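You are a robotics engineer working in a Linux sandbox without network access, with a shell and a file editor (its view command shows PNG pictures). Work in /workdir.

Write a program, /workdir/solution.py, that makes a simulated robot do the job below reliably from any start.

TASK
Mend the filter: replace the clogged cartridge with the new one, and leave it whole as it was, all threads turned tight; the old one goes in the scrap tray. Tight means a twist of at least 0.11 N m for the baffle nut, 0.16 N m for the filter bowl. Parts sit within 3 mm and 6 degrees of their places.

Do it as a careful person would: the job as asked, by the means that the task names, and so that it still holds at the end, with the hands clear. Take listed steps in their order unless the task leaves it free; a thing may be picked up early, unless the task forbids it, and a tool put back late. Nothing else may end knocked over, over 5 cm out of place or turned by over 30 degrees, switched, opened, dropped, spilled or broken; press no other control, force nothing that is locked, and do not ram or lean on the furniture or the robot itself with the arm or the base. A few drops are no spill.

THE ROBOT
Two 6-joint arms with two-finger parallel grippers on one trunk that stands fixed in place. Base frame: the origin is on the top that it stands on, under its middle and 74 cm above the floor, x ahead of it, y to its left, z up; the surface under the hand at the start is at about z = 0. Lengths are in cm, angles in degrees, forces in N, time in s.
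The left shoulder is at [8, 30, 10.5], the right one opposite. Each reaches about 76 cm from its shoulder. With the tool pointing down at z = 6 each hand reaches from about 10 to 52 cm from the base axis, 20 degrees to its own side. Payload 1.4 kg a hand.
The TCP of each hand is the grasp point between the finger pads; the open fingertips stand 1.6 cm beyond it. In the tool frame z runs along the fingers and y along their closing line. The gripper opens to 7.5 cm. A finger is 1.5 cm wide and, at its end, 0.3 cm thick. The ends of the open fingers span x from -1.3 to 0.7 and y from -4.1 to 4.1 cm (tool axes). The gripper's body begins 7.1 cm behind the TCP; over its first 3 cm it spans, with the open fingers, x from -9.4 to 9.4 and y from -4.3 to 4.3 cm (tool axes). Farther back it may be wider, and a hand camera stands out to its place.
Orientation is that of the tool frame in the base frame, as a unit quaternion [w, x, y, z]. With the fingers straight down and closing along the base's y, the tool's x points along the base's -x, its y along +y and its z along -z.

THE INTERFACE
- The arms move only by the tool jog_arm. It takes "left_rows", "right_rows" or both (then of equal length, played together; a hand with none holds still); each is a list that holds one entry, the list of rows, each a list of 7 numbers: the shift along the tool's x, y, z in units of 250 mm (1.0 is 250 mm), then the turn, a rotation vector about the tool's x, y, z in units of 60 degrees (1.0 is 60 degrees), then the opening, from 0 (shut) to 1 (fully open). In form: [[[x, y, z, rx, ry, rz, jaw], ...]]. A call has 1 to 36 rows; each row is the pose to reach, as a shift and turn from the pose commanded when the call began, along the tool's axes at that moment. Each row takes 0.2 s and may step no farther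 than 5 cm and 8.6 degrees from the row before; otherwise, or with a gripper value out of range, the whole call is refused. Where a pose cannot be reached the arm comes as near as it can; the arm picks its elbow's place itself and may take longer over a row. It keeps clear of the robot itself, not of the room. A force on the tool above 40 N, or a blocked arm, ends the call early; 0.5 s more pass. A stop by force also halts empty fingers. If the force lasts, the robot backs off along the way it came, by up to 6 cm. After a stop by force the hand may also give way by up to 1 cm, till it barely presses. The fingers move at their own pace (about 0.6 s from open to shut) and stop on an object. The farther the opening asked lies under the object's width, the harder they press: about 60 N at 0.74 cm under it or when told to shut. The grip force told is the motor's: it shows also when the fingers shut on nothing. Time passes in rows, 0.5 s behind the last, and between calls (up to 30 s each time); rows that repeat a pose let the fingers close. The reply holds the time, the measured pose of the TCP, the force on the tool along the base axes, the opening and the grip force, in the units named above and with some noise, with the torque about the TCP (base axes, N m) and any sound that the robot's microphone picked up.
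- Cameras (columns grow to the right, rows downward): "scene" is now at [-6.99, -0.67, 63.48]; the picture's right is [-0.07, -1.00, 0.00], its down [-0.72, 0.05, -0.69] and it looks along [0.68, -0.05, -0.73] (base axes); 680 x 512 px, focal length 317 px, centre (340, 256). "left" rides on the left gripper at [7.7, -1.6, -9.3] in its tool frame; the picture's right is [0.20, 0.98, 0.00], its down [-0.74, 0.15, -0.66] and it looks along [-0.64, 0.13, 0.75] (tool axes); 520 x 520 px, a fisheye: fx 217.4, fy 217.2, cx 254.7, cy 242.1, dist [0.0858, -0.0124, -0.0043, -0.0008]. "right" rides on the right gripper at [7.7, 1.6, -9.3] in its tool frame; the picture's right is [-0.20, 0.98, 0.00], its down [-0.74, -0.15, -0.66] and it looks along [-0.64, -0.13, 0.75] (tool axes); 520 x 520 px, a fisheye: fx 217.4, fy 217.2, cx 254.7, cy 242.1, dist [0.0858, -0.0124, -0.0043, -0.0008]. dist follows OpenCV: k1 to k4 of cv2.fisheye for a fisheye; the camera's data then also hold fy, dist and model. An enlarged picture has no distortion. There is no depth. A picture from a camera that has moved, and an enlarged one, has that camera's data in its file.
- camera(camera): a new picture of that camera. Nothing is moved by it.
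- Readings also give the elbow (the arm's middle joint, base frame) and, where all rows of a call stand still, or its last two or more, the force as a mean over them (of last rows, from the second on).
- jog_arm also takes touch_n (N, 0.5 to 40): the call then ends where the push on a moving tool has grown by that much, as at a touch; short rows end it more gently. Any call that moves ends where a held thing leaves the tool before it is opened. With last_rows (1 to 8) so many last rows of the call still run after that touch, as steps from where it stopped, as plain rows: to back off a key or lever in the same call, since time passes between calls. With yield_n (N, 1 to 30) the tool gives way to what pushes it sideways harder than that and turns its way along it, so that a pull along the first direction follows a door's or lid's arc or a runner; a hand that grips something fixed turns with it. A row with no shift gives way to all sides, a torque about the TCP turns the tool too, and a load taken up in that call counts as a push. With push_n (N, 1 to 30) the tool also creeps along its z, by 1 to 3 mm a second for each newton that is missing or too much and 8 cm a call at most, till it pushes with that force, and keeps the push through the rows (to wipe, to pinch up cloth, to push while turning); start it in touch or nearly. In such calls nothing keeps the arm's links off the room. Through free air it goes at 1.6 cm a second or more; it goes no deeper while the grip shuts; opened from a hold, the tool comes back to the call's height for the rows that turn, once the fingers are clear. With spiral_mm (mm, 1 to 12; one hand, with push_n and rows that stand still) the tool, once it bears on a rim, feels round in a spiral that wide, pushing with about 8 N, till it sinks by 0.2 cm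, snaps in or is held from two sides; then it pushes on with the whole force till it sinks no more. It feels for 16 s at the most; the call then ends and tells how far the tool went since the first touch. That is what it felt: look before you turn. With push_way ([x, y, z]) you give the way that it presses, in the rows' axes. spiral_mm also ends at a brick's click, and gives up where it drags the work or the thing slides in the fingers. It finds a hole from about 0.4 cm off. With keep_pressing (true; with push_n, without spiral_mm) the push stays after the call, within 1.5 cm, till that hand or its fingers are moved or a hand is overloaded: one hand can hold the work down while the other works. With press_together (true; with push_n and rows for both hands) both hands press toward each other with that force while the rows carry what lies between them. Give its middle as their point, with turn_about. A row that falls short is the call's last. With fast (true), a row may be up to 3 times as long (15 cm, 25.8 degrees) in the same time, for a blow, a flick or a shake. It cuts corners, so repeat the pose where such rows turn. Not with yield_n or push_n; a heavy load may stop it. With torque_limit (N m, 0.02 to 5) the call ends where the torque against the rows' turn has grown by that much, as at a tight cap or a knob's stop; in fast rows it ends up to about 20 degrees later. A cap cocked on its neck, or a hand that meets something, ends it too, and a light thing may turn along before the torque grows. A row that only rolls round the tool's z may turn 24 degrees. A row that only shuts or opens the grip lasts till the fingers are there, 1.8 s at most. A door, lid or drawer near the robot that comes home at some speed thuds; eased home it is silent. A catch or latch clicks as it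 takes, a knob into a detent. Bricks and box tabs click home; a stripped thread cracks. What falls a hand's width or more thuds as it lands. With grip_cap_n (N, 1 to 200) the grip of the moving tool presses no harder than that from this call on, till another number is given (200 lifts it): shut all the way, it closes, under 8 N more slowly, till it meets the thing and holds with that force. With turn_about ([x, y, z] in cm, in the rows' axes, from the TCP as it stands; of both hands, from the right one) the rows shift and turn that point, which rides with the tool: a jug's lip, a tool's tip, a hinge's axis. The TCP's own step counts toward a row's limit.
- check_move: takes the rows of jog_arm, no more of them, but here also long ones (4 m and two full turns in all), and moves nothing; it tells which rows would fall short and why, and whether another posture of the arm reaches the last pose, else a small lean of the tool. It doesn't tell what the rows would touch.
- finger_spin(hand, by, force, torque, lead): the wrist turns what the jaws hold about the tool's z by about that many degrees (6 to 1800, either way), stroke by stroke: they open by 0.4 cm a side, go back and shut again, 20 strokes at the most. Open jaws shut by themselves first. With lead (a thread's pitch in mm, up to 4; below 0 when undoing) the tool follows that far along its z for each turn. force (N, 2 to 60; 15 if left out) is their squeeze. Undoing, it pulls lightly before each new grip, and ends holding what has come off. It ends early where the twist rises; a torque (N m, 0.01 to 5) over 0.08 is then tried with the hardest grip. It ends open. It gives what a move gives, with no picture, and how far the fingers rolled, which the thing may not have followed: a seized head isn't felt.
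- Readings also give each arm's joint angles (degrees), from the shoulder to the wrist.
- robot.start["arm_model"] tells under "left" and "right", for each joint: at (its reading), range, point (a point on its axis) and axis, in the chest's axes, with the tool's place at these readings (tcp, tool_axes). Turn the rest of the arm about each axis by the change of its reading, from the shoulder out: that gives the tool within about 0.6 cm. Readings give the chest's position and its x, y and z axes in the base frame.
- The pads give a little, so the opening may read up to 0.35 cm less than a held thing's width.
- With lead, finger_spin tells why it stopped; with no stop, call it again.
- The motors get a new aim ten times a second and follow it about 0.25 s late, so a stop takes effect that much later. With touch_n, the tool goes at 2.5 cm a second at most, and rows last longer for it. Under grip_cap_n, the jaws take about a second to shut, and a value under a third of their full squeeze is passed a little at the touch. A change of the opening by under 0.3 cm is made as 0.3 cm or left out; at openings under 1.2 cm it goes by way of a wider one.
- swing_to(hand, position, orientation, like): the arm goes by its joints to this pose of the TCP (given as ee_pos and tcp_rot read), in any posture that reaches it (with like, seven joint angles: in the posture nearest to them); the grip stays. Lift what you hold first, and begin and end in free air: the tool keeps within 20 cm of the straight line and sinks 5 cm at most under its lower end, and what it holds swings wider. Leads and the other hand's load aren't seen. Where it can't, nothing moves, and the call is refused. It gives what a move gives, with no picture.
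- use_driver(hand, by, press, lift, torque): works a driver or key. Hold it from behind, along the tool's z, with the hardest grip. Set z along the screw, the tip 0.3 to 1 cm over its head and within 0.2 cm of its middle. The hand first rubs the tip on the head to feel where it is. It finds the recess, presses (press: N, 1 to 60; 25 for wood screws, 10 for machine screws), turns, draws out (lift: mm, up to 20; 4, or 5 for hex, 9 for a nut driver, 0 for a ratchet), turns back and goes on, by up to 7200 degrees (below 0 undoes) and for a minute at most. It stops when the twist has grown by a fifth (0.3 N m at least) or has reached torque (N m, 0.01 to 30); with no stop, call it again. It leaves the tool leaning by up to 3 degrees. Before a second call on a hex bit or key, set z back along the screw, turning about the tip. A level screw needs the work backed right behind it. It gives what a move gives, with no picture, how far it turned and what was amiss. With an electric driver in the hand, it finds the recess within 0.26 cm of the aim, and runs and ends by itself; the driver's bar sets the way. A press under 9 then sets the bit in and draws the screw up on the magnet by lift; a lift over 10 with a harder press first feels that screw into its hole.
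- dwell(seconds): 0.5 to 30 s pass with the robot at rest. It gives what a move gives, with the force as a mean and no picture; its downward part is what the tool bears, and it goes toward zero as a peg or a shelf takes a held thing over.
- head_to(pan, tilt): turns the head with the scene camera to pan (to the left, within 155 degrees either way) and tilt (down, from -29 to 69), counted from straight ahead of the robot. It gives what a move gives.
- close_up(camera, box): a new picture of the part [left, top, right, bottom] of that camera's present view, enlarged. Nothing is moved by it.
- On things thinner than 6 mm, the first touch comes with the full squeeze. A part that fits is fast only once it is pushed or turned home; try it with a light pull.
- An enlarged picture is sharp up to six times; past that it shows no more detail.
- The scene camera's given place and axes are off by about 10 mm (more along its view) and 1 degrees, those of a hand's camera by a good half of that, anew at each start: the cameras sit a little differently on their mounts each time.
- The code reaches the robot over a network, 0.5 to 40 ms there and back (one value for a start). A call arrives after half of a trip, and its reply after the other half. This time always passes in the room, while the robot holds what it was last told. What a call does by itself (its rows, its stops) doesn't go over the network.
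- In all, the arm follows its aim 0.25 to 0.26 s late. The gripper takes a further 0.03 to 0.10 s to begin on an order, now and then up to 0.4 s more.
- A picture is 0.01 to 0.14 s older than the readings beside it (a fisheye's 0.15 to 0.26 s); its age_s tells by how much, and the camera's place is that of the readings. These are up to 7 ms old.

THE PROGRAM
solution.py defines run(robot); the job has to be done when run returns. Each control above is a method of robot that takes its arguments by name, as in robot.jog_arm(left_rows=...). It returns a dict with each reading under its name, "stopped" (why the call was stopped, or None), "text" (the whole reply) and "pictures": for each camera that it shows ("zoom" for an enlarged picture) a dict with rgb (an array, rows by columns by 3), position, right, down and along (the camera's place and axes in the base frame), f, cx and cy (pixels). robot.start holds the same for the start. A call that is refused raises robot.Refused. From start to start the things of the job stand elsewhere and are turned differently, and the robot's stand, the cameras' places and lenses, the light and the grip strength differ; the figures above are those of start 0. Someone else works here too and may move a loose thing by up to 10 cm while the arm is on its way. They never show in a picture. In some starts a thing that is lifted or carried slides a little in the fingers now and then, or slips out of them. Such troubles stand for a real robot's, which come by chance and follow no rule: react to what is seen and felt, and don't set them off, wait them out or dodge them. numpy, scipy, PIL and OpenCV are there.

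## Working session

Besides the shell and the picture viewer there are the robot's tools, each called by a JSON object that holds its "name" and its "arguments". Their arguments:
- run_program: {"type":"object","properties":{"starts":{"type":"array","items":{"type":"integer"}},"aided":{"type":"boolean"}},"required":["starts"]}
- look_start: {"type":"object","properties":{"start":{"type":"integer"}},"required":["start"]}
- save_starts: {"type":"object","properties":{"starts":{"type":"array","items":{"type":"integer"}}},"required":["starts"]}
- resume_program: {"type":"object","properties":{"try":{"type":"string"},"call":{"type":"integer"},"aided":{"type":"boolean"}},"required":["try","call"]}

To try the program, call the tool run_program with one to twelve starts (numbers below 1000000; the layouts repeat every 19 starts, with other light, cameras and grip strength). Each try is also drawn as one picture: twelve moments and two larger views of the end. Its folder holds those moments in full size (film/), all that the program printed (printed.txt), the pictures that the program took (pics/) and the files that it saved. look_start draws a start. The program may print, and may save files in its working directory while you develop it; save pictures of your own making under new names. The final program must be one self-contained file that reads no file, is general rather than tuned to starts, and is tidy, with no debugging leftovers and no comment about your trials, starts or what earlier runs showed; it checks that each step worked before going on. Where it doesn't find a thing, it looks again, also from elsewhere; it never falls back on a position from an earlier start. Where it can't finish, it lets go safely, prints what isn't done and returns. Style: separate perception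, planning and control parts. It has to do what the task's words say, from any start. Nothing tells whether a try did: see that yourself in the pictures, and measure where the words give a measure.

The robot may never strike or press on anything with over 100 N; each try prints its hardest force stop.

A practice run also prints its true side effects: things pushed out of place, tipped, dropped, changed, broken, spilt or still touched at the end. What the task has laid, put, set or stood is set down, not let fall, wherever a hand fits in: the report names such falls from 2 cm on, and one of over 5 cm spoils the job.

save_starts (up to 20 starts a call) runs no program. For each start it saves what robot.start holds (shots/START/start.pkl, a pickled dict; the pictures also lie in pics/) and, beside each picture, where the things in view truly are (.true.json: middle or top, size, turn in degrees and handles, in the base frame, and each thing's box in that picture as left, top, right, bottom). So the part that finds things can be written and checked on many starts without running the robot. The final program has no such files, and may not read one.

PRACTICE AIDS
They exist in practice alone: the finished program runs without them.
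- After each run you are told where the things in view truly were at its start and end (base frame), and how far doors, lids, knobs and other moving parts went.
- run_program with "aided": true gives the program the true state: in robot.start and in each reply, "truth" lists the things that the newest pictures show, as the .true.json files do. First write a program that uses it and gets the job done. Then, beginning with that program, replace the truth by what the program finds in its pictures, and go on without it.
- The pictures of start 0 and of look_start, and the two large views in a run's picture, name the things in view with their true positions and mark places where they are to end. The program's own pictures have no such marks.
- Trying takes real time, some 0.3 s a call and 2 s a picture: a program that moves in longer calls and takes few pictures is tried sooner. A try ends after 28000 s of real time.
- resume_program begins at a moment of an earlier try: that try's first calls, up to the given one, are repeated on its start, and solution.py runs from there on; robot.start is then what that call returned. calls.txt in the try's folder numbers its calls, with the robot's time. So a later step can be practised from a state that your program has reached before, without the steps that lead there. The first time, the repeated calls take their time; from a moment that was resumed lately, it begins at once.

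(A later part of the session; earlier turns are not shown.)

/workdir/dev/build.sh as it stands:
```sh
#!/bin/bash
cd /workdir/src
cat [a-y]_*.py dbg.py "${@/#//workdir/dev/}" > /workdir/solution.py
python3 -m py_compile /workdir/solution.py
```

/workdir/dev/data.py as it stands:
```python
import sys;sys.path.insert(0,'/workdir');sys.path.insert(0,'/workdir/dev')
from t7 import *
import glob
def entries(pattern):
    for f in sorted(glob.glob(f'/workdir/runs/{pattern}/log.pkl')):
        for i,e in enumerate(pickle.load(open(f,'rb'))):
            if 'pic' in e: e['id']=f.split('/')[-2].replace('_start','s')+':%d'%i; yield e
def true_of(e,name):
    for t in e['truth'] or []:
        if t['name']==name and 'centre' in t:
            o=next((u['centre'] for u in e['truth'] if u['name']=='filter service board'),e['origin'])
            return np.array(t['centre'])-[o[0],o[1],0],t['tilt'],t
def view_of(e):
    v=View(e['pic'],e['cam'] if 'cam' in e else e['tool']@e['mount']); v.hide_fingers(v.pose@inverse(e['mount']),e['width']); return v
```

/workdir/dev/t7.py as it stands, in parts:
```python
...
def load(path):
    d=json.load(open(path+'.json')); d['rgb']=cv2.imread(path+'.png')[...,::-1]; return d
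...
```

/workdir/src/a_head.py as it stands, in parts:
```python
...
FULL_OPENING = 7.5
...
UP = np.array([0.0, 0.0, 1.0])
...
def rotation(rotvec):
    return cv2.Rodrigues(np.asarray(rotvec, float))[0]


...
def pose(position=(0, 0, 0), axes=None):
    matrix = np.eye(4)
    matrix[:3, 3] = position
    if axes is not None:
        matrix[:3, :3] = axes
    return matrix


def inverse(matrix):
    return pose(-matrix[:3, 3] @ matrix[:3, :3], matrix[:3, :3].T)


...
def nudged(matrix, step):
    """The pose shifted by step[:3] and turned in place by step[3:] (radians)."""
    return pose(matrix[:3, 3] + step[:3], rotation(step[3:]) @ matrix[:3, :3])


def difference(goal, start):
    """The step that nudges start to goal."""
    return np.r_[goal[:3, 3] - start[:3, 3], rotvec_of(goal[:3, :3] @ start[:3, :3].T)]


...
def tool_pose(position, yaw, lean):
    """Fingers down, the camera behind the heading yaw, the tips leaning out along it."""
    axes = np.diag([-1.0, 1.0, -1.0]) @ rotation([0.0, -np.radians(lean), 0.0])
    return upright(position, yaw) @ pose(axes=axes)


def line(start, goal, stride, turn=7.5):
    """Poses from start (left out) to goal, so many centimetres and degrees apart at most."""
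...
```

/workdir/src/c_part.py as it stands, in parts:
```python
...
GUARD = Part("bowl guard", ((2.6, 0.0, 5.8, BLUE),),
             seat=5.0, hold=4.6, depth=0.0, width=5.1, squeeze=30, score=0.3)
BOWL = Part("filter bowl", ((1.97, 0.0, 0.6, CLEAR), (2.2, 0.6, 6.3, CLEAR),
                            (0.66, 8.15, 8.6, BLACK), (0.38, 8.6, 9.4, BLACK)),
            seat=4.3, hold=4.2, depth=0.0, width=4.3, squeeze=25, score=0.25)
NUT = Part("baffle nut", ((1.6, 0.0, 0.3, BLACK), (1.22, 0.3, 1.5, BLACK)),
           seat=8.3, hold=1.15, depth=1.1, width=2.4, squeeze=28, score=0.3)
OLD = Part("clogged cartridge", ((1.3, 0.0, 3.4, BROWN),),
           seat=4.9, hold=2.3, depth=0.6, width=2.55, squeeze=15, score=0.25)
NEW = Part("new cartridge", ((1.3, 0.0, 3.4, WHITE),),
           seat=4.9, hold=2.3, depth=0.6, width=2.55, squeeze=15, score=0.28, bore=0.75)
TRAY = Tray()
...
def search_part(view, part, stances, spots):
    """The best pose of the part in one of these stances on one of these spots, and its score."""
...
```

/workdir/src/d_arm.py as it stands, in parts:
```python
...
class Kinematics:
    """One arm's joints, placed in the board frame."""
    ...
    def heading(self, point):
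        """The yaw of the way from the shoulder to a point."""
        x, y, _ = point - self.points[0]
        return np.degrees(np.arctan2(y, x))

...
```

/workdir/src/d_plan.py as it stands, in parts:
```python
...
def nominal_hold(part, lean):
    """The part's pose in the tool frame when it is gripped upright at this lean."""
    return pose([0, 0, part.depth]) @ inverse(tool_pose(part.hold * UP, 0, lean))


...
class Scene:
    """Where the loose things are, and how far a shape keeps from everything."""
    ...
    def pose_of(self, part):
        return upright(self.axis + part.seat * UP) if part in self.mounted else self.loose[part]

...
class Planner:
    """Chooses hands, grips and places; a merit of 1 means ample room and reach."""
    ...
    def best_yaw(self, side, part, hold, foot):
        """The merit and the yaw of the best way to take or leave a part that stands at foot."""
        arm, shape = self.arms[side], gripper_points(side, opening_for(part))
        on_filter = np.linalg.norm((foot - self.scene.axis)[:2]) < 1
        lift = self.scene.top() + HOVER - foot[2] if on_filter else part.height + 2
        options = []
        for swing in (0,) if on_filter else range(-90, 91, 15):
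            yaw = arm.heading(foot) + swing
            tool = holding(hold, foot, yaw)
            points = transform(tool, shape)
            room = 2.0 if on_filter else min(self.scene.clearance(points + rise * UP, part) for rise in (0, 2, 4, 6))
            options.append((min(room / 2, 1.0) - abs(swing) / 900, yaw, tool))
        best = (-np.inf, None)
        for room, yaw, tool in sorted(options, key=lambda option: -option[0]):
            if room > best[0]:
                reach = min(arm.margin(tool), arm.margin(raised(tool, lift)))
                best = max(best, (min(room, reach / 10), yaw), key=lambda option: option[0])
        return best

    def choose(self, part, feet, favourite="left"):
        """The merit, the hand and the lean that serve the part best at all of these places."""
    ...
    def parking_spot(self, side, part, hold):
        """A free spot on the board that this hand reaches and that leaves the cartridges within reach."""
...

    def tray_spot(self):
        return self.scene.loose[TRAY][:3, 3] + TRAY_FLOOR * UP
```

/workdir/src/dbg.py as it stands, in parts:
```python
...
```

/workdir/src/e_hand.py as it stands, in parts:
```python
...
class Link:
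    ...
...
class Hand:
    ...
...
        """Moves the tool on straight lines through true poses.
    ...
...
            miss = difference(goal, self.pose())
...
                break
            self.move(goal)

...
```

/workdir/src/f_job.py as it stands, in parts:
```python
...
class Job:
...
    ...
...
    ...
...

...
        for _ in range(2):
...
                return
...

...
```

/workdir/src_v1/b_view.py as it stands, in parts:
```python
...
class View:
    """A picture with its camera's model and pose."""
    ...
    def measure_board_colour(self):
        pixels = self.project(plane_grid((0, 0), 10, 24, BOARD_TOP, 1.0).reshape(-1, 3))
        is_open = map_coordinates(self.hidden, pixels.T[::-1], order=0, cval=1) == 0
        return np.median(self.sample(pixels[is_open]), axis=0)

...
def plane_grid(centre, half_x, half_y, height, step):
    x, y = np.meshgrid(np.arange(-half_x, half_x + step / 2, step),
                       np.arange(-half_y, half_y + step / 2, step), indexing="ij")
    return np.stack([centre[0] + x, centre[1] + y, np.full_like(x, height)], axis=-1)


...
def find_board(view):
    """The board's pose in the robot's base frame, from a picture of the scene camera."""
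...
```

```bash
''','''        board_shifts = 1 + 0.03 * 0.995 ** abs(moves_a - moves_b)
        return spread * np.radians(1) ** 2 * arm_a @ arm_b.T + board_shifts * stand_a @ stand_b.T
''')
open(p,'w').write(s)
p='/workdir/src/a_head.py'; s=open(p).read()
s=s.replace("from itertools import product","from itertools import combinations, product")
open(p,'w').write(s)
E
cat > src/e_hand.py <<'E'

# ----------------------------------------------------------------- control

class Link:
    """Calls the robot and keeps its latest readings."""

    def __init__(self, robot):
        self.robot = robot
        self.readings = dict(robot.start)

    def call(self, control, **arguments):
        reply = getattr(self.robot, control)(**arguments)
        self.readings.update(reply)
        return reply

    def picture(self, camera, box=None):
        if box is None:
            return self.call("camera", camera=camera)["pictures"][camera]
        return self.call("close_up", camera=camera, box=[int(edge) for edge in box])["pictures"]["zoom"]

    def jog(self, plans, rest=2, **options):
        """Sends each hand through its poses (as it would read them) and lets it rest so many rows."""
        rows = {f"{hand.side}_rows": [hand.rows(poses + poses[-1:] * rest)] for hand, poses in plans.items()}
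        reply = self.call("jog_arm", **rows, **options)
        for hand, poses in plans.items():
            hand.moves += 1
            hand.aim = hand.read_pose() if reply["stopped"] else poses[-1]
            debug_play(hand, poses, reply, options)
        return reply


class Hand:
    """One arm, steered by where its camera says the tool truly is."""

    def __init__(self, link, side, board):
        self.link, self.side = link, side
        self.from_base = inverse(board)
        start = link.robot.start
        chest = pose(start["chest position"], np.array(start["chest axes"]).T)
        self.arm = Kinematics(start["arm_model"][side], self.from_base @ chest)
        self.error = PoseError()
        self.moves = 0
        self.opening = FULL_OPENING
        self.mount = inverse(self.read_pose()) @ self.from_base @ View(start["pictures"][side]).told
        self.board_colour = None
        self.aim = self.read_pose()
        self.load = None        # the part in the fingers
        self.hold = None        # its pose in the tool frame

    def reading(self, name):
        return self.link.readings[f"{self.side}_{name}"]

    def joints(self):
        return np.radians(self.reading("joint angles"))[Kinematics.MOVING]

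    def read_pose(self):
        w, x, y, z = self.reading("tcp_rot")
        return self.from_base @ pose(self.reading("ee_pos"), Rotation.from_quat([x, y, z, w]).as_matrix())

    def state(self, joints):
        return joints, PoseError.features(*self.arm.forward(joints)), self.moves

    def pose(self):
        """Where the tool truly is."""
        return nudged(self.read_pose(), self.error.predict(self.state(self.joints())))

    def foot(self):
        """Where the foot of the held part is."""
        return (self.pose() @ self.hold)[:3, 3]

    def shape(self):
        points = gripper_points(self.side, max(self.reading("gripper_width"), self.opening))
        return np.vstack([points, transform(self.hold, self.load.rims())]) if self.load else points

    def view(self, box=None):
        view = View(self.link.picture(self.side, box), self.pose() @ self.mount)
        view.hide_fingers(self.pose(), self.reading("gripper_width"))
        view.board_colour = self.board_colour
        return view

    def look(self):
        """Takes a picture and learns from the board's edges in it where the tool truly is."""
        view = self.view()
        is_first = not self.error.fixes
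        covariance = locate_camera(view, 36 if len(self.error.fixes) < 2 else 8)
        tool = view.pose @ inverse(self.mount)
        debug_fix(self, tool, covariance)
        if covariance is not None and (is_first or np.linalg.norm((tool - self.pose())[:3, 3]) < 1.2):
            lever = np.eye(6)
            lever[:3, 3:] = -cross_matrix(tool[:3, 3] - view.pose[:3, 3])
            noise = lever @ covariance @ lever.T + np.diag([0.015] * 3 + [0.001] * 3) ** 2
            self.error.learn(self.state(self.joints()), difference(tool, self.read_pose()), noise)
            if is_first:
                view.board_colour = self.board_colour = view.measure_board_colour()
        view.pose = self.pose() @ self.mount
        return view

    def calibrate_mount(self):
        mount = find_camera_mount(View(self.link.picture(self.side, (135, 150, 375, 290)), self.mount))
        debug("mount", None if mount is None else (mount - self.mount)[:3, 3].round(2))
        if mount is not None:
            self.mount = mount
        return mount is not None

    def rows(self, poses):
        steps = [inverse(self.aim) @ reading for reading in poses]
        return [[*(step[:3, 3] / 25).tolist(), *(np.degrees(rotvec_of(step)) / 60).tolist(),
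                 self.opening / FULL_OPENING] for step in steps]

    def move(self, *goals, stride=2.5, loaded=False, rest=2, **options):
        """Moves the tool on straight lines through true poses.

        Unless the tool is loaded, the move also makes up for what it lags behind its last aim.
        """
        if not loaded:
            self.aim = self.read_pose()
        joints = self.joints()
        last = nudged(self.aim, self.error.predict(self.state(joints)))
        readings = []
        for goal in goals:
            for tool in line(last, goal, stride):
                for _ in range(2):
                    reading = nudged(tool, -self.error.predict(self.state(joints)))
                    solved = self.arm.solve(reading, joints)
                    joints = joints if solved is None else solved
                readings.append(reading)
            last = goal
        while True:
            batch, readings = readings[:32], readings[32:]
            reply = self.link.jog({self: batch}, 0 if readings else rest, **options)
            if self.load and self.reading("gripper_width") < self.load.width - 0.6:
                raise Setback(f"the {self.load.name} slipped out of the fingers")
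            if reply["stopped"] or not readings:
                return reply

    def settle(self, goal, within=0.07):
        for _ in range(4):
            miss = difference(goal, self.pose())
            if np.linalg.norm(miss[:3]) < within and np.degrees(np.linalg.norm(miss[3:])) < 1:
                break
            self.move(goal)

    def approach(self, goal, stride=0.5):
        """Moves to the goal unless the tool meets something; returns how far short it stopped."""
        way = unit((goal - self.pose())[:3, 3])
        short = np.inf
        for _ in range(4):
            stopped = self.move(goal, stride=stride, touch_n=4)["stopped"]
            before, short = short, (goal - self.pose())[:3, 3] @ way
            if not stopped or short < 0.15 or short > before - 0.15:
                break
        return short

    def set_jaws(self, opening, force=200):
        self.opening = opening
        self.link.jog({self: [self.aim]}, rest=0, grip_cap_n=force)
        return self.reading("gripper_width")

    def grasp(self, part, hold):
        width = self.set_jaws(0, part.squeeze)
        if not -0.4 < width - part.width < 0.7:
            raise Setback(f"the fingers missed the {part.name}")
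        self.load, self.hold = part, hold

    def release(self, opening):
        self.load = None
        self.set_jaws(opening)

    def strained(self, reading, downward):
        return self.arm.strained(reading, self.joints(), -downward * UP)
E
cat > src/f_job.py <<'E'


@dataclass(frozen=True)
class Thread:
    pitch: float
    turns: float
    torque: float       # N m to tighten it with, well above the least that counts as tight

    def lead(self, degrees):
        return self.pitch * degrees / 360


THREADS = {BOWL: Thread(0.2, 3, 0.28), NUT: Thread(0.1, 6, 0.2)}
STROKE = 120
NIPPLE = (13.4, 0.3, 0.9)       # the height, and the least and greatest width, of the bowl's drain nipple


def rest_height(part):
    """The height of a part's foot when it is laid on the filter and not yet screwed down."""
    thread = THREADS.get(part)
    return part.seat + (thread.pitch * thread.turns if thread else 0.0)


class Job:
    """The steps of the job, each with its check."""

    def __init__(self, robot):
        self.link = Link(robot)
        self.scene = Scene()
        self.hands = {}
        self.active = None
        self.undone = {part: 0.0 for part in THREADS}

    # ---- getting about

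    def prepare(self):
        view = View(self.link.robot.start["pictures"]["scene"])
        pan, tilt = self.link.readings["head pan, tilt"]
        for turn in (10, -10, 0, None):
            self.board = find_board(view)
            if self.board is not None:
                break
            if turn is None:
                raise Trouble("the service board is not to be seen")
            self.link.call("head_to", pan=pan + turn, tilt=tilt + 5)
            view = View(self.link.picture("scene"))
        self.scene_error = inverse(view.told) @ self.board @ view.pose
        self.hands = {side: Hand(self.link, side, self.board) for side in ("left", "right")}
        self.planner = Planner(self.scene, {side: hand.arm for side, hand in self.hands.items()})
        for hand in reversed(self.hands.values()):
            self.calibrate(hand)
        view.board_colour = view.measure_board_colour()
        for thing in (TRAY, NEW):
            self.find(thing, view)

    def calibrate(self, hand):
        """Finds the camera's place on the hand, then the hand's place over the board."""
        sign = 1 if hand.side == "left" else -1
        hand.move(tool_pose(hand.pose()[:3, 3] + (-3, 0, 8), 0, 25))
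        for yaw, lean in ((0, 60), (25, 60), (-25, 45), (0, 25), (-25, 25)):
            hand.move(tool_pose(transform(hand.from_base, (37, sign * 30, 30)), sign * yaw, lean))
            if hand.calibrate_mount():
                break
        self.use(hand)
        for x, y, yaw in ((-13, 15, 0), (-10, 10, -20), (-13, 8, 0), (-8, 15, -30)):
            hand.move(tool_pose((x, sign * y, 18), sign * yaw, 18))
            hand.look()
            if hand.error.fixes:
                return
        raise Trouble(f"the {hand.side} camera does not see the board")

    def use(self, hand):
        """Sends the hand that worked last out of the way, unless it is this one."""
        if self.active not in (hand, None):
            idle = self.active
            sign = 1 if idle.side == "left" else -1
            self.travel(idle, tool_pose(transform(idle.from_base, (30, sign * 37, 23)), 0, 28))
        self.active = hand

    def travel(self, hand, goal):
        for _ in range(2):
            if not hand.move(*self.scene.route(hand.shape(), hand.pose(), goal))["stopped"]:
                return
            hand.move(raised(hand.pose(), 2))
        raise Setback(f"the {hand.side} hand met something on its way")

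    # ---- finding things

    def scene_view(self):
        view = View(self.link.picture("scene"))
        view.pose = expected = inverse(self.board) @ view.told @ self.scene_error
        if locate_camera(view, 8) is None:
            view.pose = expected
        view.board_colour = view.measure_board_colour()
        return view

    def lookouts(self):
        """Views of the board from one place after another."""
        self.use(None)
        yield self.scene_view()
        for (side, sign), x in product((("left", 1), ("right", -1)), (0, -10)):
            hand = self.hands[side]
            self.use(hand)
            spot = np.array([x, sign * 13, 19])
            self.travel(hand, tool_pose(spot, hand.arm.heading(spot), 28))
            yield hand.look()

    def search(self, thing, view):
        """Looks for a thing all over a view and notes where it is."""
        step = 1.0 if thing is TRAY else 0.5
        spots = plane_grid((0, 0), 13, 28, BOARD_TOP, step).reshape(-1, 3)
        spots = spots[np.abs(spots[:, :2]).max(axis=1) > 2.5 + min(thing.radius, 3)]
        spots[np.any(np.abs(spots[:, :2]) > BOARD_HALF, axis=1), 2] = 0
        stances = [upright((0, 0, 0), yaw) for yaw in (range(0, 180, 15) if thing is TRAY else [0])]
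        place, score = search_part(view, thing, stances, spots)
        debug_fit("search", self, thing, place, score, view)
        if score > thing.score:
            self.scene.loose[thing] = place
        return score > thing.score

    def find(self, thing, view):
        if not any(self.search(thing, view) for view in chain([view], self.lookouts())):
            raise Trouble(f"the {thing.name} is not to be found")

    def confirm(self, thing, view, foot=None):
        """Checks that a thing is where it is expected, and notes its exact place."""
        expected = self.scene.pose_of(thing).copy()
        if foot is not None:
            expected[2, 3] = foot
        place, score = fit_part(view, thing, expected, level_spans(thing, expected, 1.0))
        debug_fit("confirm", self, thing, place, score, view)
        if score < thing.score:
            return False
        if thing in self.scene.mounted:
            self.scene.axis = place[:3, 3] * (1, 1, 0)
        else:
            self.scene.loose[thing] = place
        return True

    def check_hold(self, hand):
        """Looks how the held part sits in the fingers, in case it has slid."""
        part, view = hand.load, hand.view(HOLD_BOX)
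        expected = hand.pose() @ hand.hold
        place, score = fit_part(view, part, expected, (1, 0.25, 1.2, 2, 20, 0), (0, 0, part.hold), edges=0.85)
        debug_hold(self, hand, view, expected, place, score)

    # ---- taking and leaving parts

    def hover_pose(self, part, tool):
        """The tool pose raised so that the open fingers clear the part, or the whole filter."""
        top = self.scene.top() if part in self.scene.mounted else self.scene.loose[part][2, 3] + part.height
        return raised(tool, top + HOVER + 1.7 - tool[2, 3])

    def reach_for(self, part, destination):
        """Brings the open fingers of a fitting hand round the part; returns that hand and the hold."""
        for _ in range(5):
            foot = self.scene.pose_of(part)[:3, 3]
            merit, side, lean = self.planner.choose(part, [foot] if destination is None else [foot, destination])
            if merit < -0.2:
                raise Trouble(f"no hand can get at the {part.name}")
            hand, hold = self.hands[side], nominal_hold(part, lean)
            yaw = self.planner.best_yaw(side, part, hold, foot)[1]
            debug("PLAN", part.name, side, "lean", lean, "yaw %.0f merit %.2f" % (yaw, merit))
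            self.use(hand)
            hand.opening = opening_for(part)
            self.travel(hand, self.hover_pose(part, holding(hold, foot, yaw)))
            view = hand.look()
            if not self.confirm(part, view):
                if part in self.scene.mounted:
                    raise Trouble(f"the {part.name} is not on the filter")
                self.find(part, view)
                continue
            tool = holding(hold, self.scene.pose_of(part)[:3, 3], yaw)
            hand.settle(self.hover_pose(part, tool), 0.15)
            if hand.approach(tool) > 0.4:
                raise Setback(f"the fingers met something beside the {part.name}")
            self.confirm(part, hand.look())
            hand.settle(holding(hold, self.scene.pose_of(part)[:3, 3], yaw))
            return hand, hold
        raise Trouble(f"the {part.name} does not stay where it is seen")

    def withdraw(self, hand, part):
        hand.release(opening_for(part))
        hand.move(self.hover_pose(part, hand.pose()), stride=1.2)

    def set_down(self, hand, foot):
        """Stands the held part on the board or in the tray."""
        part = hand.load
        yaw = self.planner.best_yaw(hand.side, part, hand.hold, foot)[1]
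        self.travel(hand, holding(hand.hold, foot + (HOVER + 2.5 * (part is OLD)) * UP, yaw))
        hand.look()
        self.check_hold(hand)
        hand.settle(holding(hand.hold, (*foot[:2], hand.foot()[2]), yaw), 0.2)
        short = hand.approach(holding(hand.hold, foot - 0.4 * UP, yaw))
        debug("set down short %.2f" % short)
        self.scene.loose[part] = upright((*hand.foot()[:2], foot[2]))
        self.withdraw(hand, part)
        self.confirm(part, hand.look())

    def comes_off(self, hand):
        """Lifts the held part a little and looks whether the filter's head stays down."""
        before, start = hand.look(), hand.pose()
        hand.move(raised(start, 0.7), stride=0.25)
        rise = head_rise(before, hand.look())
        debug_rise(self, rise)
        if rise > 0.25:
            hand.move(start, stride=0.15)
        return rise <= 0.25

    def lift_off(self, hand):
        part = hand.load
        self.scene.mounted.remove(part)
        hand.move(raised(hand.pose(), self.scene.top() + HOVER - hand.foot()[2]), stride=1.0)

    def take_off(self, part):
        """Takes the outermost part off the filter and parks it, or leaves it in the tray."""
        hand, hold = self.reach_for(part, self.planner.tray_spot() if part is OLD else None)
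        if part in THREADS:
            self.unscrew(hand, part, hold)
        else:
            hand.grasp(part, hold)
            if not self.comes_off(hand):
                raise Trouble(f"the {part.name} does not come off")
        self.lift_off(hand)
        self.set_down(hand, self.planner.tray_spot() if part is OLD else self.planner.parking_spot(hand.side, part, hold))

    def put_on(self, part):
        """Fetches a part, sets it on the filter and makes it fast."""
        hand, hold = self.reach_for(part, self.scene.axis + rest_height(part) * UP)
        hand.grasp(part, hold)
        del self.scene.loose[part]
        hand.move(raised(hand.pose(), HOVER), stride=0.5)
        self.check_hold(hand)
        yaw = hand.arm.heading(self.scene.axis)
        self.travel(hand, holding(hold, self.scene.axis + (self.scene.top() + HOVER) * UP, yaw))
        hand.look()
        self.check_hold(hand)
        self.seat(hand, yaw)
        self.scene.mounted.append(part)
        if part in THREADS:
            self.screw_on(hand)
        elif part is GUARD:
            self.click_on(hand)
        self.withdraw(hand, part)
        self.confirm(part, hand.look())

    def seat(self, hand, yaw):
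        """Lowers the held part over the filter, trying a little aside where it catches."""
        part = hand.load
        rest = rest_height(part)
        for reach, bearing in [(0, 0)] + list(product((0.12, 0.25), range(0, 360, 60))):
            axis = transform(upright(self.scene.axis, yaw + bearing), (reach, 0, 0))
            hand.settle(holding(hand.hold, axis + hand.foot()[2] * UP, yaw), 0.05)
            if hand.foot()[2] > rest + 0.8:
                hand.approach(holding(hand.hold, axis + (rest + 0.6) * UP, yaw), stride=0.3)
            if hand.foot()[2] < rest + 0.9:
                hand.approach(holding(hand.hold, axis + (rest - 0.25) * UP, yaw), stride=0.05)
            debug_seat(self, hand, reach, bearing, rest)
            if hand.foot()[2] < rest + 0.3:
                return
            hand.move(raised(hand.pose(), 0.5), stride=0.3)
        raise Trouble(f"the {part.name} does not go on")

    # ---- threads

    def turn(self, hand, hold, yaw, foot, **options):
        """Turns the tool about the filter's axis to a yaw, while the part's foot goes to a height."""
        start = np.array([yaw_of(hand.pose()), (hand.pose() @ hold)[2, 3]])
        steps = np.linspace(start, (yaw, foot), int(abs(yaw - start[0]) / 7) + 2)[1:]
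        return hand.move(*[holding(hold, self.scene.axis + z * UP, angle) for angle, z in steps], **options)

    def regrip(self, hand, part, hold, yaw, foot, look):
        hand.release(part.width + 1.2)
        self.turn(hand, hold, yaw, foot)
        if look:
            self.confirm(part, hand.look(), foot)
            hand.settle(holding(hold, self.scene.axis + foot * UP, yaw))
        hand.grasp(part, hold)

    def unscrew(self, hand, part, hold):
        """Turns the part off its thread stroke by stroke and ends holding it."""
        thread, middle = THREADS[part], hand.arm.heading(self.scene.axis)
        due = 360 * thread.turns + 150

        def foot():
            return min(part.seat + thread.lead(self.undone[part]), rest_height(part))

        for stroke in range(int(6 * thread.turns) + 6):
            self.regrip(hand, part, hold, middle - STROKE / 2, foot(), look=stroke % 6 < 2)
            is_last = self.undone[part] + STROKE / 2 >= due
            sweep = STROKE / 2 if is_last else STROKE
            self.undone[part] += sweep
            self.turn(hand, hold, middle - STROKE / 2 + sweep, foot())
            if stroke % 6 == 0:
                hand.look()
            if is_last:
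                if self.comes_off(hand):
                    return
                due = self.undone[part] + 300
        raise Trouble(f"the {part.name} does not come off its thread")

    def screw_on(self, hand):
        """Turns the held part down its thread till it is tight."""
        part, hold = hand.load, hand.hold
        thread, middle = THREADS[part], hand.arm.heading(self.scene.axis)
        turned, drag = 0.0, []

        def foot(more=0.0):
            return max(rest_height(part) - thread.lead(turned + more), part.seat)

        for stroke in range(int(3 * thread.turns) + 6):
            if stroke:
                self.regrip(hand, part, hold, middle + STROKE / 2, foot(), look=stroke % 6 == 1)
            start = yaw_of(hand.pose())
            reply = self.turn(hand, hold, middle - STROKE / 2, foot(STROKE) - 0.05, torque_limit=thread.torque / 2)
            twist = hand.reading("torque")[2]
            if drag and (reply["stopped"] or twist - np.median(drag) > thread.torque / 2):
                if self.tighten(hand, middle - STROKE / 2 - 10, np.median(drag) + thread.torque):
                    debug("TIGHT after %.0f" % (turned + start - yaw_of(hand.pose())), np.round(drag, 2))
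                    return
            else:
                drag.append(twist)
            turned += start - yaw_of(hand.pose())
            if stroke == 0:
                hand.look()
        raise Trouble(f"the {part.name} does not get tight")

    def tighten(self, hand, last_yaw, twist):
        """Turns on in small steps till the wrist feels this twist; false if the stroke ends first."""
        foot = hand.foot()[2]
        for yaw in np.arange(yaw_of(hand.pose()) - 3, last_yaw, -3):
            hand.move(holding(hand.hold, self.scene.axis + foot * UP, yaw), loaded=True)
            if hand.reading("torque")[2] > twist:
                return True
        return False

    # ---- the guard's catch

    def close_in(self, hand, grip, standoff):
        """Brings a hand from the side to a grip given for a filter whose axis is at the origin."""
        for back, rise in ((standoff + 3, 6), (standoff, 1)):
            goal = raised(pose(self.scene.axis) @ grip @ pose((0, 0, -back)), rise)
            self.travel(hand, goal) if rise > 1 else hand.move(goal)
            self.confirm(GUARD, hand.look())
        if hand.approach(pose(self.scene.axis) @ grip) > 0.5:
            raise Setback("the fingers met the filter on their way in")
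        self.confirm(GUARD, hand.look())
        hand.settle(pose(self.scene.axis) @ grip, 0.1)

    def unlatch_guard(self):
        """One hand holds the filter down by its nipple while the other pulls the guard out of its catch."""
        puller, holder = self.hands["left"], self.hands["right"]
        self.use(holder)
        holder.opening = 3.0
        self.close_in(holder, tool_pose(NIPPLE[0] * UP, 110, 72) @ pose((0, 0, -0.3)), 3)
        if not NIPPLE[1] < holder.set_jaws(0, 25) < NIPPLE[2]:
            raise Setback("the fingers missed the nipple")
        puller.opening = FULL_OPENING
        self.close_in(puller, tool_pose((GUARD.seat + 4.5) * UP, -70, 58), 5)
        puller.set_jaws(0)
        grips = {hand: hand.read_pose() for hand in (puller, holder)}
        for pull in np.arange(3, 50, 3):
            reply = self.link.jog({puller: [puller.strained(grips[puller], -pull)],
                                   holder: [holder.strained(grips[holder], pull + 3)]}, rest=1)
            if "heard: pop" in reply["text"] or reply["stopped"]:
                break
        self.link.jog({hand: line(hand.aim, grip, 0.2) [:1] * 0 + [nudged(hand.aim, difference(grip, hand.aim) * k / 8) for k in range(1, 9)] for hand, grip in grips.items()})
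        for hand, opening in ((puller, FULL_OPENING), (holder, 3.0)):
            hand.release(opening)
            hand.move(raised(hand.pose() @ pose((0, 0, -5)), 1), raised(hand.pose() @ pose((0, 0, -8)), 6))

    def click_on(self, hand):
        """Presses the guard down, harder and harder, till its catch is heard."""
        hand.set_jaws(0)
        start = hand.aim = hand.read_pose()
        for push in np.arange(3, 50, 2):
            reply = self.link.jog({hand: [hand.strained(start, push)]}, rest=1)
            if "heard: snap" in reply["text"] or reply["stopped"]:
                break
        self.link.jog({hand: line(hand.aim, start, 0.2)})
        if "heard: snap" not in reply["text"]:
            raise Trouble("the bowl guard does not click on")


def run(robot):
    job = Job(robot)
    debug_begin(job)
    job.prepare()
    job.unlatch_guard()
    for part in (GUARD, BOWL, NUT, OLD):
        debug_step(job, "take_off", part)
        job.take_off(part)
    for part in (NEW, NUT, BOWL, GUARD):
        debug_step(job, "put_on", part)
        job.put_on(part)
    job.use(None)
    debug_step(job, "end", None)
E
sed -i 's/from itertools import combinations, product/from itertools import chain, combinations, product/' src/a_head.py
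sed -i 's/^UP = np.array/HOLD_BOX = (140, 110, 380, 350)   # the part of a hand camera'"'"'s picture that shows what the fingers hold\nUP = np.array/' src/a_head.py
cat > src/dbg.py <<'E'


import pickle, time
LOG = []
NAMES = {"new cartridge": "cartridge"}
DBG = dict(link=None, verbose=True)
def debug(*a):
    print(*a)
def show(step):
    return "[%.2f %.2f %.2f|%.1f %.1f %.1f]" % (*step[:3], *np.degrees(step[3:]))
def show_pose(m):
    yaw = yaw_of(m)
    t = rotation(np.radians(-yaw) * UP) @ m[:3, 2]
    return "[%.2f %.2f %.2f y%.0f l%.0f s%.0f]" % (*m[:3, 3], yaw, np.degrees(np.arcsin(t[0])), np.degrees(np.arcsin(t[1])))
def true_thing(name):
    link = DBG["link"]
    tr = link.readings.get("truth") or []
    c = next((t["centre"] for t in tr if t["name"] == "filter service board"), None)
    if c is not None: link.origin = np.array([c[0], c[1], 0])
    for t in tr:
        if t["name"] == NAMES.get(name, name) and "centre" in t:
            return np.array(t["centre"]) - link.origin, t
def true_text(thing, place):
    t = true_thing(thing.name)
    if not t: return ""
    return "ERR %s y%s t%s" % ((transform(place, [0, 0, thing.height / 2]) - t[0]).round(2), t[1]["yaw"], t[1]["tilt"])
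def extras(reply):
    keep = [l for l in reply["text"].split("\n") if not l.startswith(("left_", "right_", "chest", "head pan", "left joints", "right joints", "t:", "stops so far"))]
    return " / ".join(keep).replace("the force on the tool changed by as much as was asked", "TOUCH").split("; the commanded")[0] + "".join(" !" + l for l in keep if "heard" in l)
def debug_play(h, poses, reply, options):
    f = reply.get(h.side + "_mean force", h.reading("ft_force"))
    print("  ", h.side[0], "t%.0f" % reply["t"], len(poses), show_pose(h.pose()), "lag", show(difference(h.read_pose(), poses[-1])), "F %.0f %.0f %.1f" % tuple(f), "Tz", h.reading("torque")[2], "w", h.reading("gripper_width"), "%.0f" % h.reading("finger_force"), extras(reply)[:200])
def debug_fix(h, tool, cov):
    print("  fix", h.side[0], "FAILED" if cov is None else show(difference(tool, h.pose())) + " sd %.2f" % np.sqrt(np.trace(cov[:3, :3])))
def record(name, job, view, **more):
    h = job.active
    LOG.append(dict(name=name, rgb=view.rgb, focal=view.focal, centre=view.centre, dist=view.dist, cam=view.pose, hidden=np.packbits(view.hidden), colour=view.board_colour, truth=job.link.readings.get("truth"), origin=getattr(job.link, "origin", None), t=job.link.readings["t"], **more))
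    with open("log.pkl", "ab") as f: pickle.dump(LOG.pop(), f)
def debug_fit(what, job, thing, place, score, view):
    print(" ", what.upper(), thing.name, place[:3, 3].round(2), "score %.2f" % score, true_text(thing, place))
    record(what, job, view, part=thing.name, place=place, score=score)
def debug_hold(job, hand, view, expected, place, score):
    d = inverse(expected) @ place
    print("  HOLD", hand.load.name, d[:3, 3].round(2), np.degrees(rotvec_of(d))[:2].round(1), "score %.2f" % score, "expected", true_text(hand.load, expected), "fit", true_text(hand.load, place))
    record("hold", job, view, part=hand.load.name, place=place, score=score, expected=expected, tool=hand.pose())
def debug_rise(job, rise):
    t = true_thing("filter head")
    print("  RISE %.2f" % rise, t[0].round(2) if t else "")
def debug_seat(job, hand, reach, bearing, rest):
    print("  SEAT", hand.load.name, reach, bearing, "above rest %.2f" % (hand.foot()[2] - rest))
def debug_begin(job):
    DBG["link"] = job.link; true_thing("x")
def debug_step(job, what, part):
    t = true_thing("filter head")
    print("STEP", what, part.name if part else "", "t%.0f" % job.link.readings["t"], "cpu %.0f" % time.process_time(), "head", (t[0].round(2), t[1]["yaw"], t[1]["tilt"]) if t else "")
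E
dev/build.sh && echo ok
```

```text
ok
```

```bash
cd /workdir; python3 - <<'E'
p='src/f_job.py'; s=open(p).read()
a=s.index("        self.link.jog({hand: line(hand.aim, grip, 0.2) [:1]")
b=s.index("        for hand, opening in ((puller, FULL_OPENING)")
s=s[:a]+'''        self.link.jog({hand: [nudged(hand.aim, difference(grip, hand.aim) * k / 10) for k in range(1, 11)]
                       for hand, grip in grips.items()})
'''+s[b:]
open(p,'w').write(s)
E
dev/build.sh; cat > dev/t17.py <<'E'
from data import *
np.set_printoptions(precision=1,suppress=True,linewidth=200)
for n in range(19):
    s=pickle.load(open(f'/workdir/shots/{n}/start.pkl','rb'))
    v=View(s['pictures']['scene']); B=find_board(v); v.board_colour=v.measure_board_colour()
    sc=Scene()
    sc.loose[NEW]=search_part(v,NEW,[np.eye(4)],plane_grid((0,0),11,25,.8,.5).reshape(-1,3))[0]
    sc.loose[TRAY]=search_part(v,TRAY,[pose(axes=rotation(UP*np.radians(y))) for y in range(0,180,15)],plane_grid((0,0),9,23,.8,1).reshape(-1,3))[0]
    arms={side:Kinematics(s['arm_model'][side],inverse(B)@pose(s['chest position'])) for side in('left','right')}
    pl=Planner(sc,arms); t=time.time(); out=[n,B[:2,3].round(),'new',sc.loose[NEW][:2,3]]
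    for part in(GUARD,BOWL,NUT):
        m,side,lean=pl.choose(part,[sc.pose_of(part)[:3,3]]); sc.mounted.remove(part)
        p=pl.parking_spot(side,part,nominal_hold(part,lean)); sc.loose[part]=pose(p)
        out+=[part.name.split()[1],side[0],lean,p[:2],'%.1f'%pl.best_yaw(side,part,nominal_hold(part,lean),p)[0]]
    m,side,lean=pl.choose(OLD,[sc.pose_of(OLD)[:3,3],pl.tray_spot()]);out+=['old',side[0],lean,'%.2f'%m]; sc.mounted.remove(OLD); sc.loose[OLD]=pose(pl.tray_spot())
    for part in(NEW,NUT,BOWL,GUARD):
        m,side,lean=pl.choose(part,[sc.pose_of(part)[:3,3],UP*part.seat]);out+=['|',side[0],lean,'%.2f'%m]; del sc.loose[part]; sc.mounted.append(part)
    print(*out,'%.1fs'%(time.time()-t))
E
cd dev; python3 t17.py
```

```text
0 [32. -1.] new [-2.2 -7.8] guard l 20 [-7.5 21. ] 1.0 bowl l 20 [ 3. 21.] 1.0 nut l 20 [-7.5  7. ] 1.0 old r 20 0.62 | l 20 0.97 | l 20 0.99 | l 20 1.00 | l 20 1.00 10.1s
1 [32.  4.] new [0.6 8.1] guard l 20 [-7.5 14. ] 1.0 bowl l 20 [ 3.  19.2] 1.0 nut l 20 [-7.5 -7. ] 1.0 old r 20 0.72 | l 28 0.73 | l 20 1.00 | l 20 1.00 | l 20 1.00 2.4s
2 [33. 14.] new [6.6 8.7] guard l 20 [-4.  12.2] 1.0 bowl l 20 [ 6.5 19.2] 1.0 nut l 20 [-7.5 -7. ] 1.0 old l 20 0.89 | l 20 0.97 | l 20 1.00 | l 20 1.00 | l 20 1.00 0.8s
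3 [33.  3.] new [2.2 8.9] guard l 20 [-7.5 10.5] 1.0 bowl l 20 [ 1.2 19.2] 1.0 nut l 20 [-7.5 -7. ] 1.0 old r 20 0.70 | l 20 0.78 | l 20 1.00 | l 20 1.00 | l 20 1.00 3.3s
4 [31. -0.] new [-4.1 15.3] guard l 20 [ 6.5 12.2] 1.0 bowl l 20 [ -7.5 -10.5] 1.0 nut l 20 [-7.5  7. ] 1.0 old r 20 0.70 | l 20 1.00 | l 20 1.00 | l 20 1.00 | l 20 1.00 2.8s
5 [35. 15.] new [-3.6 12.3] guard l 20 [ 6.5 12.2] 1.0 bowl l 20 [-7.5 21. ] 1.0 nut l 20 [-7.5 -7. ] 1.0 old l 20 0.90 | l 20 0.97 | l 20 1.00 | l 20 1.00 | l 20 1.00 0.7s
6 [35.  5.] new [ 3.1 16.4] guard l 20 [-5.8 12.2] 1.0 bowl l 20 [ -7.5 -10.5] 1.0 nut l 20 [6.5 8.8] 1.0 old l 36 0.62 | l 20 1.00 | l 20 0.97 | l 20 1.00 | l 20 0.98 1.9s
7 [30.  4.] new [-2.4 12.1] guard l 20 [ 6.5 15.8] 1.0 bowl l 20 [-7.5 21. ] 1.0 nut l 20 [-7.5 -7. ] 1.0 old r 20 0.72 | l 20 0.95 | l 20 1.00 | l 20 1.00 | l 20 1.00 1.5s
8 [34.  7.] new [-0.  13.5] guard l 20 [-7.5 19.2] 1.0 bowl l 20 [ 6.5 21. ] 1.0 nut l 20 [-7.5  8.8] 1.0 old r 20 0.72 | l 20 0.90 | l 20 1.00 | l 20 1.00 | l 20 1.00 1.5s
9 [30.  4.] new [ 6.9 -6.8] guard l 20 [-4.  12.2] 1.0 bowl l 20 [ 6.5 17.5] 1.0 nut l 20 [-7.5 -7. ] 1.0 old r 20 0.73 | l 20 0.95 | l 20 0.99 | l 20 1.00 | l 20 0.98 1.6s
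10 [34. -0.] new [-2.8 17.2] guard l 20 [ 6.5 12.2] 1.0 bowl l 20 [-7.5  8.8] 1.0 nut l 20 [-7.5 -7. ] 1.0 old r 20 0.70 | l 20 1.00 | l 20 1.00 | l 20 1.00 | l 20 1.00 2.9s
11 [27. -1.] new [ 3.5 11.8] guard l 20 [-7.5 10.5] 1.0 bowl l 20 [-2.2 21. ] 1.0 nut l 20 [-7.5 -7. ] 1.0 old r 20 0.68 | l 20 0.92 | l 20 1.00 | l 20 1.00 | l 20 1.00 2.7s
12 [33. 14.] new [-4.9 -7.3] guard l 20 [-4.  12.2] 1.0 bowl l 20 [ 6.5 17.5] 1.0 nut l 20 [-7.5 21. ] 1.0 old l 20 0.90 | l 20 0.93 | l 20 1.00 | l 20 1.00 | l 20 1.00 0.9s
13 [33. 14.] new [-0.6  7.5] guard l 20 [ 3.  17.5] 1.0 bowl l 20 [ -7.5 -10.5] 1.0 nut l 20 [-7.5 12.2] 1.0 old l 20 0.89 | l 20 0.69 | l 20 1.00 | l 20 1.00 | l 20 1.00 31.5s
14 [36. 11.] new [ 9.7 -1.7] guard l 20 [-4.  12.2] 1.0 bowl l 20 [ 6.5 17.5] 1.0 nut l 20 [-7.5 -7. ] 1.0 old l 28 0.77 | l 28 0.46 | l 20 1.00 | l 20 1.00 | l 20 1.00 51.7s
15 [33.  3.] new [ 2.4 11.2] guard l 20 [-7.5 10.5] 1.0 bowl l 20 [-2.2 21. ] 1.0 nut l 20 [-7.5 -7. ] 1.0 old r 20 0.71 | l 20 0.95 | l 20 1.00 | l 20 1.00 | l 20 1.00 2.1s
16 [28.  4.] new [-2.1 14.3] guard l 20 [ 6.5 19.2] 1.0 bowl l 20 [ -7.5 -10.5] 1.0 nut l 20 [-7.5  8.8] 1.0 old l 28 0.71 | l 20 1.00 | l 20 1.00 | l 20 1.00 | l 20 1.00 1.4s
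17 [29. 15.] new [ 5.1 10.5] guard l 20 [-5.8 12.2] 1.0 bowl l 20 [ 3. 21.] 1.0 nut l 20 [-7.5 -7. ] 1.0 old l 20 0.88 | l 20 0.97 | l 20 1.00 | l 20 1.00 | l 20 1.00 0.8s
18 [35.  4.] new [-3.3 14.2] guard l 20 [ 6.5 12.2] 1.0 bowl l 20 [ -7.5 -10.5] 1.0 nut l 20 [-7.5  7. ] 1.0 old r 20 0.63 | l 20 1.00 | l 20 1.00 | l 20 1.00 | l 20 1.00 2.6s
```

```bash
cd /workdir; python3 - <<'E'
p='src/d_plan.py'; s=open(p).read()
old=s[s.index("        best = (-np.inf, None)\n        for k in np.argsort(-rank)"):s.index("    def tray_spot")]
new='''
        def access():
            return np.array([self.choose(NEW, [scene.loose[NEW][:3, 3]])[0], self.choose(OLD, [self.tray_spot()])[0]])

        best, unhindered = (-np.inf, None), access()
        for k in np.argsort(-rank)[:60]:
            if rank[k] < best[0]:
                break
            merit = min(rank[k], self.best_yaw(side, part, hold, spots[k])[0])
            if merit > best[0]:
                scene.loose[part] = pose(spots[k])
                merit = min(merit, 1.1 + (access() - unhindered).min())
                del scene.loose[part]
            best = max(best, (merit, spots[k]), key=lambda option: option[0])
        return best[1]

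'''
s=s.replace(old,new)
open(p,'w').write(s)
E
dev/build.sh
```

```text
(no output)
```

{"name": "run_program", "arguments": {"starts": [5], "aided": true}}

```text
start 5: the program crashed; ended at 40 s after 21 calls; force stops 0; side effects: none; picture: runs/025_start5/film.png
truly, at the start (base frame, cm): cartridge middle [30.3, 26.2, 2.5], turned 45.0 degrees; baffle nut middle [34.0, 14.0, 9.0], turned -90.0 degrees; filter bowl middle [34.0, 14.0, 9.0], turned -90.0 degrees; bowl guard middle [34.0, 14.0, 7.9], turned -90.0 degrees; clogged cartridge middle [34.0, 14.0, 6.6], turned -90.0 degrees; scrap tray top [38.5, -3.5, 1.2], turned -90.0 degrees; yellow cloth middle [26.6, -33.0, 1.7], its own corners [[36.7, -30.4, 0.8], [34.6, -38.5, 0.1], [21.4, -36.5, 0.1], [21.7, -22.9, 0.1]], 29% lying open; filter head middle [34.0, 14.0, 5.2], turned -90.0 degrees; filter service board middle [34.0, 14.0, 1.0], turned -90.0 degrees; filter leaflet middle [58.2, 7.7, 13.3], turned -93.0 degrees; scrap tray middle [38.5, -3.5, 2.2], turned -90.0 degrees; grey t-shirt middle [30.7, 61.7, 4.4], its own corners (two of the hem, then the upper outer ends) [[31.6, 52.3, 0.4], [28.8, 62.7, 0.2], [43.6, 53.6, 1.2], [24.8, 54.8, 0.1]], the middle of its top edge [34.0, 72.7, 0.4], 12% lying open
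truly, at the end (base frame, cm): cartridge middle [30.3, 26.2, 2.5], turned 45.0 degrees; baffle nut middle [34.0, 14.0, 9.0], turned -90.0 degrees; filter bowl middle [34.0, 14.0, 9.0], turned -90.0 degrees; bowl guard middle [34.0, 14.0, 7.9], turned -90.0 degrees; clogged cartridge middle [34.0, 14.0, 6.6], turned -90.0 degrees; scrap tray top [38.5, -3.5, 1.2], turned -90.0 degrees; filter head middle [34.0, 14.0, 5.2], turned -90.0 degrees; filter service board middle [34.0, 14.0, 1.0], turned -90.0 degrees; scrap tray middle [38.5, -3.5, 2.2], turned -90.0 degrees; filter leaflet middle [58.2, 7.7, 13.3], turned -93.0 degrees; grey t-shirt middle [30.7, 61.7, 4.4], its own corners (two of the hem, then the upper outer ends) [[31.6, 52.3, 0.4], [28.8, 62.7, 0.2], [43.6, 53.6, 1.2], [24.8, 54.8, 0.1]], the middle of its top edge [34.0, 72.7, 0.4], 12% lying open
0.0] F 0 0 1.1 Tz -0.05 w 7.5 0 
mount [-0.03  0.22  1.33]
   r t18 27 [-4.55 -51.88 22.97 y-0 l28 s-0] lag [-0.21 -0.18 -0.04|-0.1 0.3 -0.3] F -1 0 -1.8 Tz -0.03 w 7.5 0 
   l t21 8 [-12.74 14.97 18.14 y-0 l18 s-0] lag [0.26 -0.03 0.14|-0.2 -0.2 -0.2] F 1 1 1.2 Tz 0.0 w 7.5 0 
  fix l [0.43 0.80 0.53|-1.0 -2.5 0.9] sd 0.11
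  SEARCH scrap tray [  4.22 -17.4    0.8 ] score 0.67 ERR [-0.28  0.1  -0.  ] y-90.0 t0
  SEARCH new cartridge [-3.63 12.32  0.8 ] score 0.42 ERR [0.07 0.12 0.  ] y45.0 t0
   l t25 10 [-4.94 22.59 22.81 y0 l28 s-0] lag [-0.23 0.29 -0.19|-0.1 0.2 0.2] F -1 -1 -1.5 Tz 0.02 w 7.5 0 
   r t32 32 [1.78 -6.93 21.51 y106 l71 s-0] lag [-0.07 0.15 0.12|0.2 -0.5 -0.1] F -1 -1 0.3 Tz 0.01 w 3.01 0 
   r t33 2 [2.10 -5.47 21.47 y110 l72 s-0] lag [0.05 0.16 0.13|0.0 -0.3 0.1] F -3 -2 -1.1 Tz -0.01 w 3.01 0 
  fix r [0.21 -0.46 0.30|0.2 1.1 0.7] sd 0.20
  CONFIRM bowl guard [-0.19  0.46  5.  ] score 0.53 ERR [-0.19  0.46  0.  ] y-90.0 t0
   r t35 3 [0.53 -2.60 15.33 y110 l72 s0] lag [-0.35 -0.12 -0.09|0.2 0.5 0.2] F 2 1 0.6 Tz 0.01 w 3.01 0 
  fix r [0.10 -0.27 -0.14|0.1 -0.1 0.2] sd 0.18
  CONFIRM bowl guard [-0.04 -0.07  5.  ] score 0.59 ERR [-0.04 -0.07  0.  ] y-90.0 t0
   r t36 7 [0.65 -2.37 14.85 y110 l72 s0] lag [0.59 -2.06 1.24|0.1 0.3 0.2] F 1 1 0.2 Tz -0.02 w 3.01 0 stopped in row 3 (right hand): TOUCH
   r t38 6 [0.42 -1.58 14.43 y110 l72 s0] lag [0.36 -1.26 0.86|0.1 0.3 0.2] F -0 0 0.0 Tz 0.0 w 3.01 0 stopped in row 4 (right hand): TOUCH
   r t39 4 [0.39 -1.48 14.28 y110 l72 s0] lag [0.33 -1.16 0.71|0.1 0.3 0.2] F 1 1 0.0 Tz -0.01 w 3.01 0 stopped in row 2 (right hand): TOUCH
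   r t40 3 [0.40 -1.39 14.25 y110 l72 s-0] lag [0.34 -1.07 0.69|0.1 -0.0 0.1] F -1 -0 -0.3 Tz -0.03 w 3.01 0 stopped in row 2 (right hand): TOUCH
Traceback (most recent call last):
  File "solution.py", line 1325, in run
    job.unlatch_guard()
    ~~~~~~~~~~~~~~~~~^^
  File "solution.py", line 1290, in unlatch_guard
    self.close_in(holder, tool_pose(NIPPLE[0] * UP, 110, 72) @ pose((0, 0, -0.3)), 3)
    ~~~~~~~~~~~~~^^^^^^^^^^^^^^^^^^^^^^^^^^^^^^^^^^^^^^^^^^^^^^^^^^^^^^^^^^^^^^^^^^^^
  File "solution.py", line 1281, in close_in
    raise Setback("the fingers met the filter on their way in")
<run_path>.Setback: the fingers met the filter on their way in
```

```bash
cd /workdir; cat > dev/exp7.py <<'E'
def run(robot):
    global debug_play, debug_fix, debug, debug_fit
    debug_play = debug_fix = debug = debug_fit = lambda *a: None
    job = Job(robot); debug_begin(job); job.prepare()
    for side in ("left",):
        h = job.hands[side]; job.use(h)
        for spot in ((-16, 0), (-3, 29)):
            yaw = h.arm.heading(np.array([*spot, 0]))
            top, low = tool_pose((*spot, 16), yaw, 20), tool_pose((*spot, 10), yaw, 20)
            job.travel(h, top); h.settle(top)
            out = []
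            for t in line(top, low, 0.45)[:8]:
                h.move(t, loaded=True, stride=0.15)
                d = (h.pose() - t)[:3, 3]
                out.append("%.2f/%.2f/%.0f" % (d[2], np.hypot(*d[:2]), h.link.readings[side + "_mean force"][2]))
            print(spot, *out)
            for touch in (3, 5, 8):
                h.move(top); n = 0
                while n < 6 and h.move(low, stride=0.5, touch_n=touch)["stopped"]: n += 1
                print("  touch", touch, "stops", n, end="")
            print()
E
dev/build.sh exp7.py
```

```text
(no output)
```

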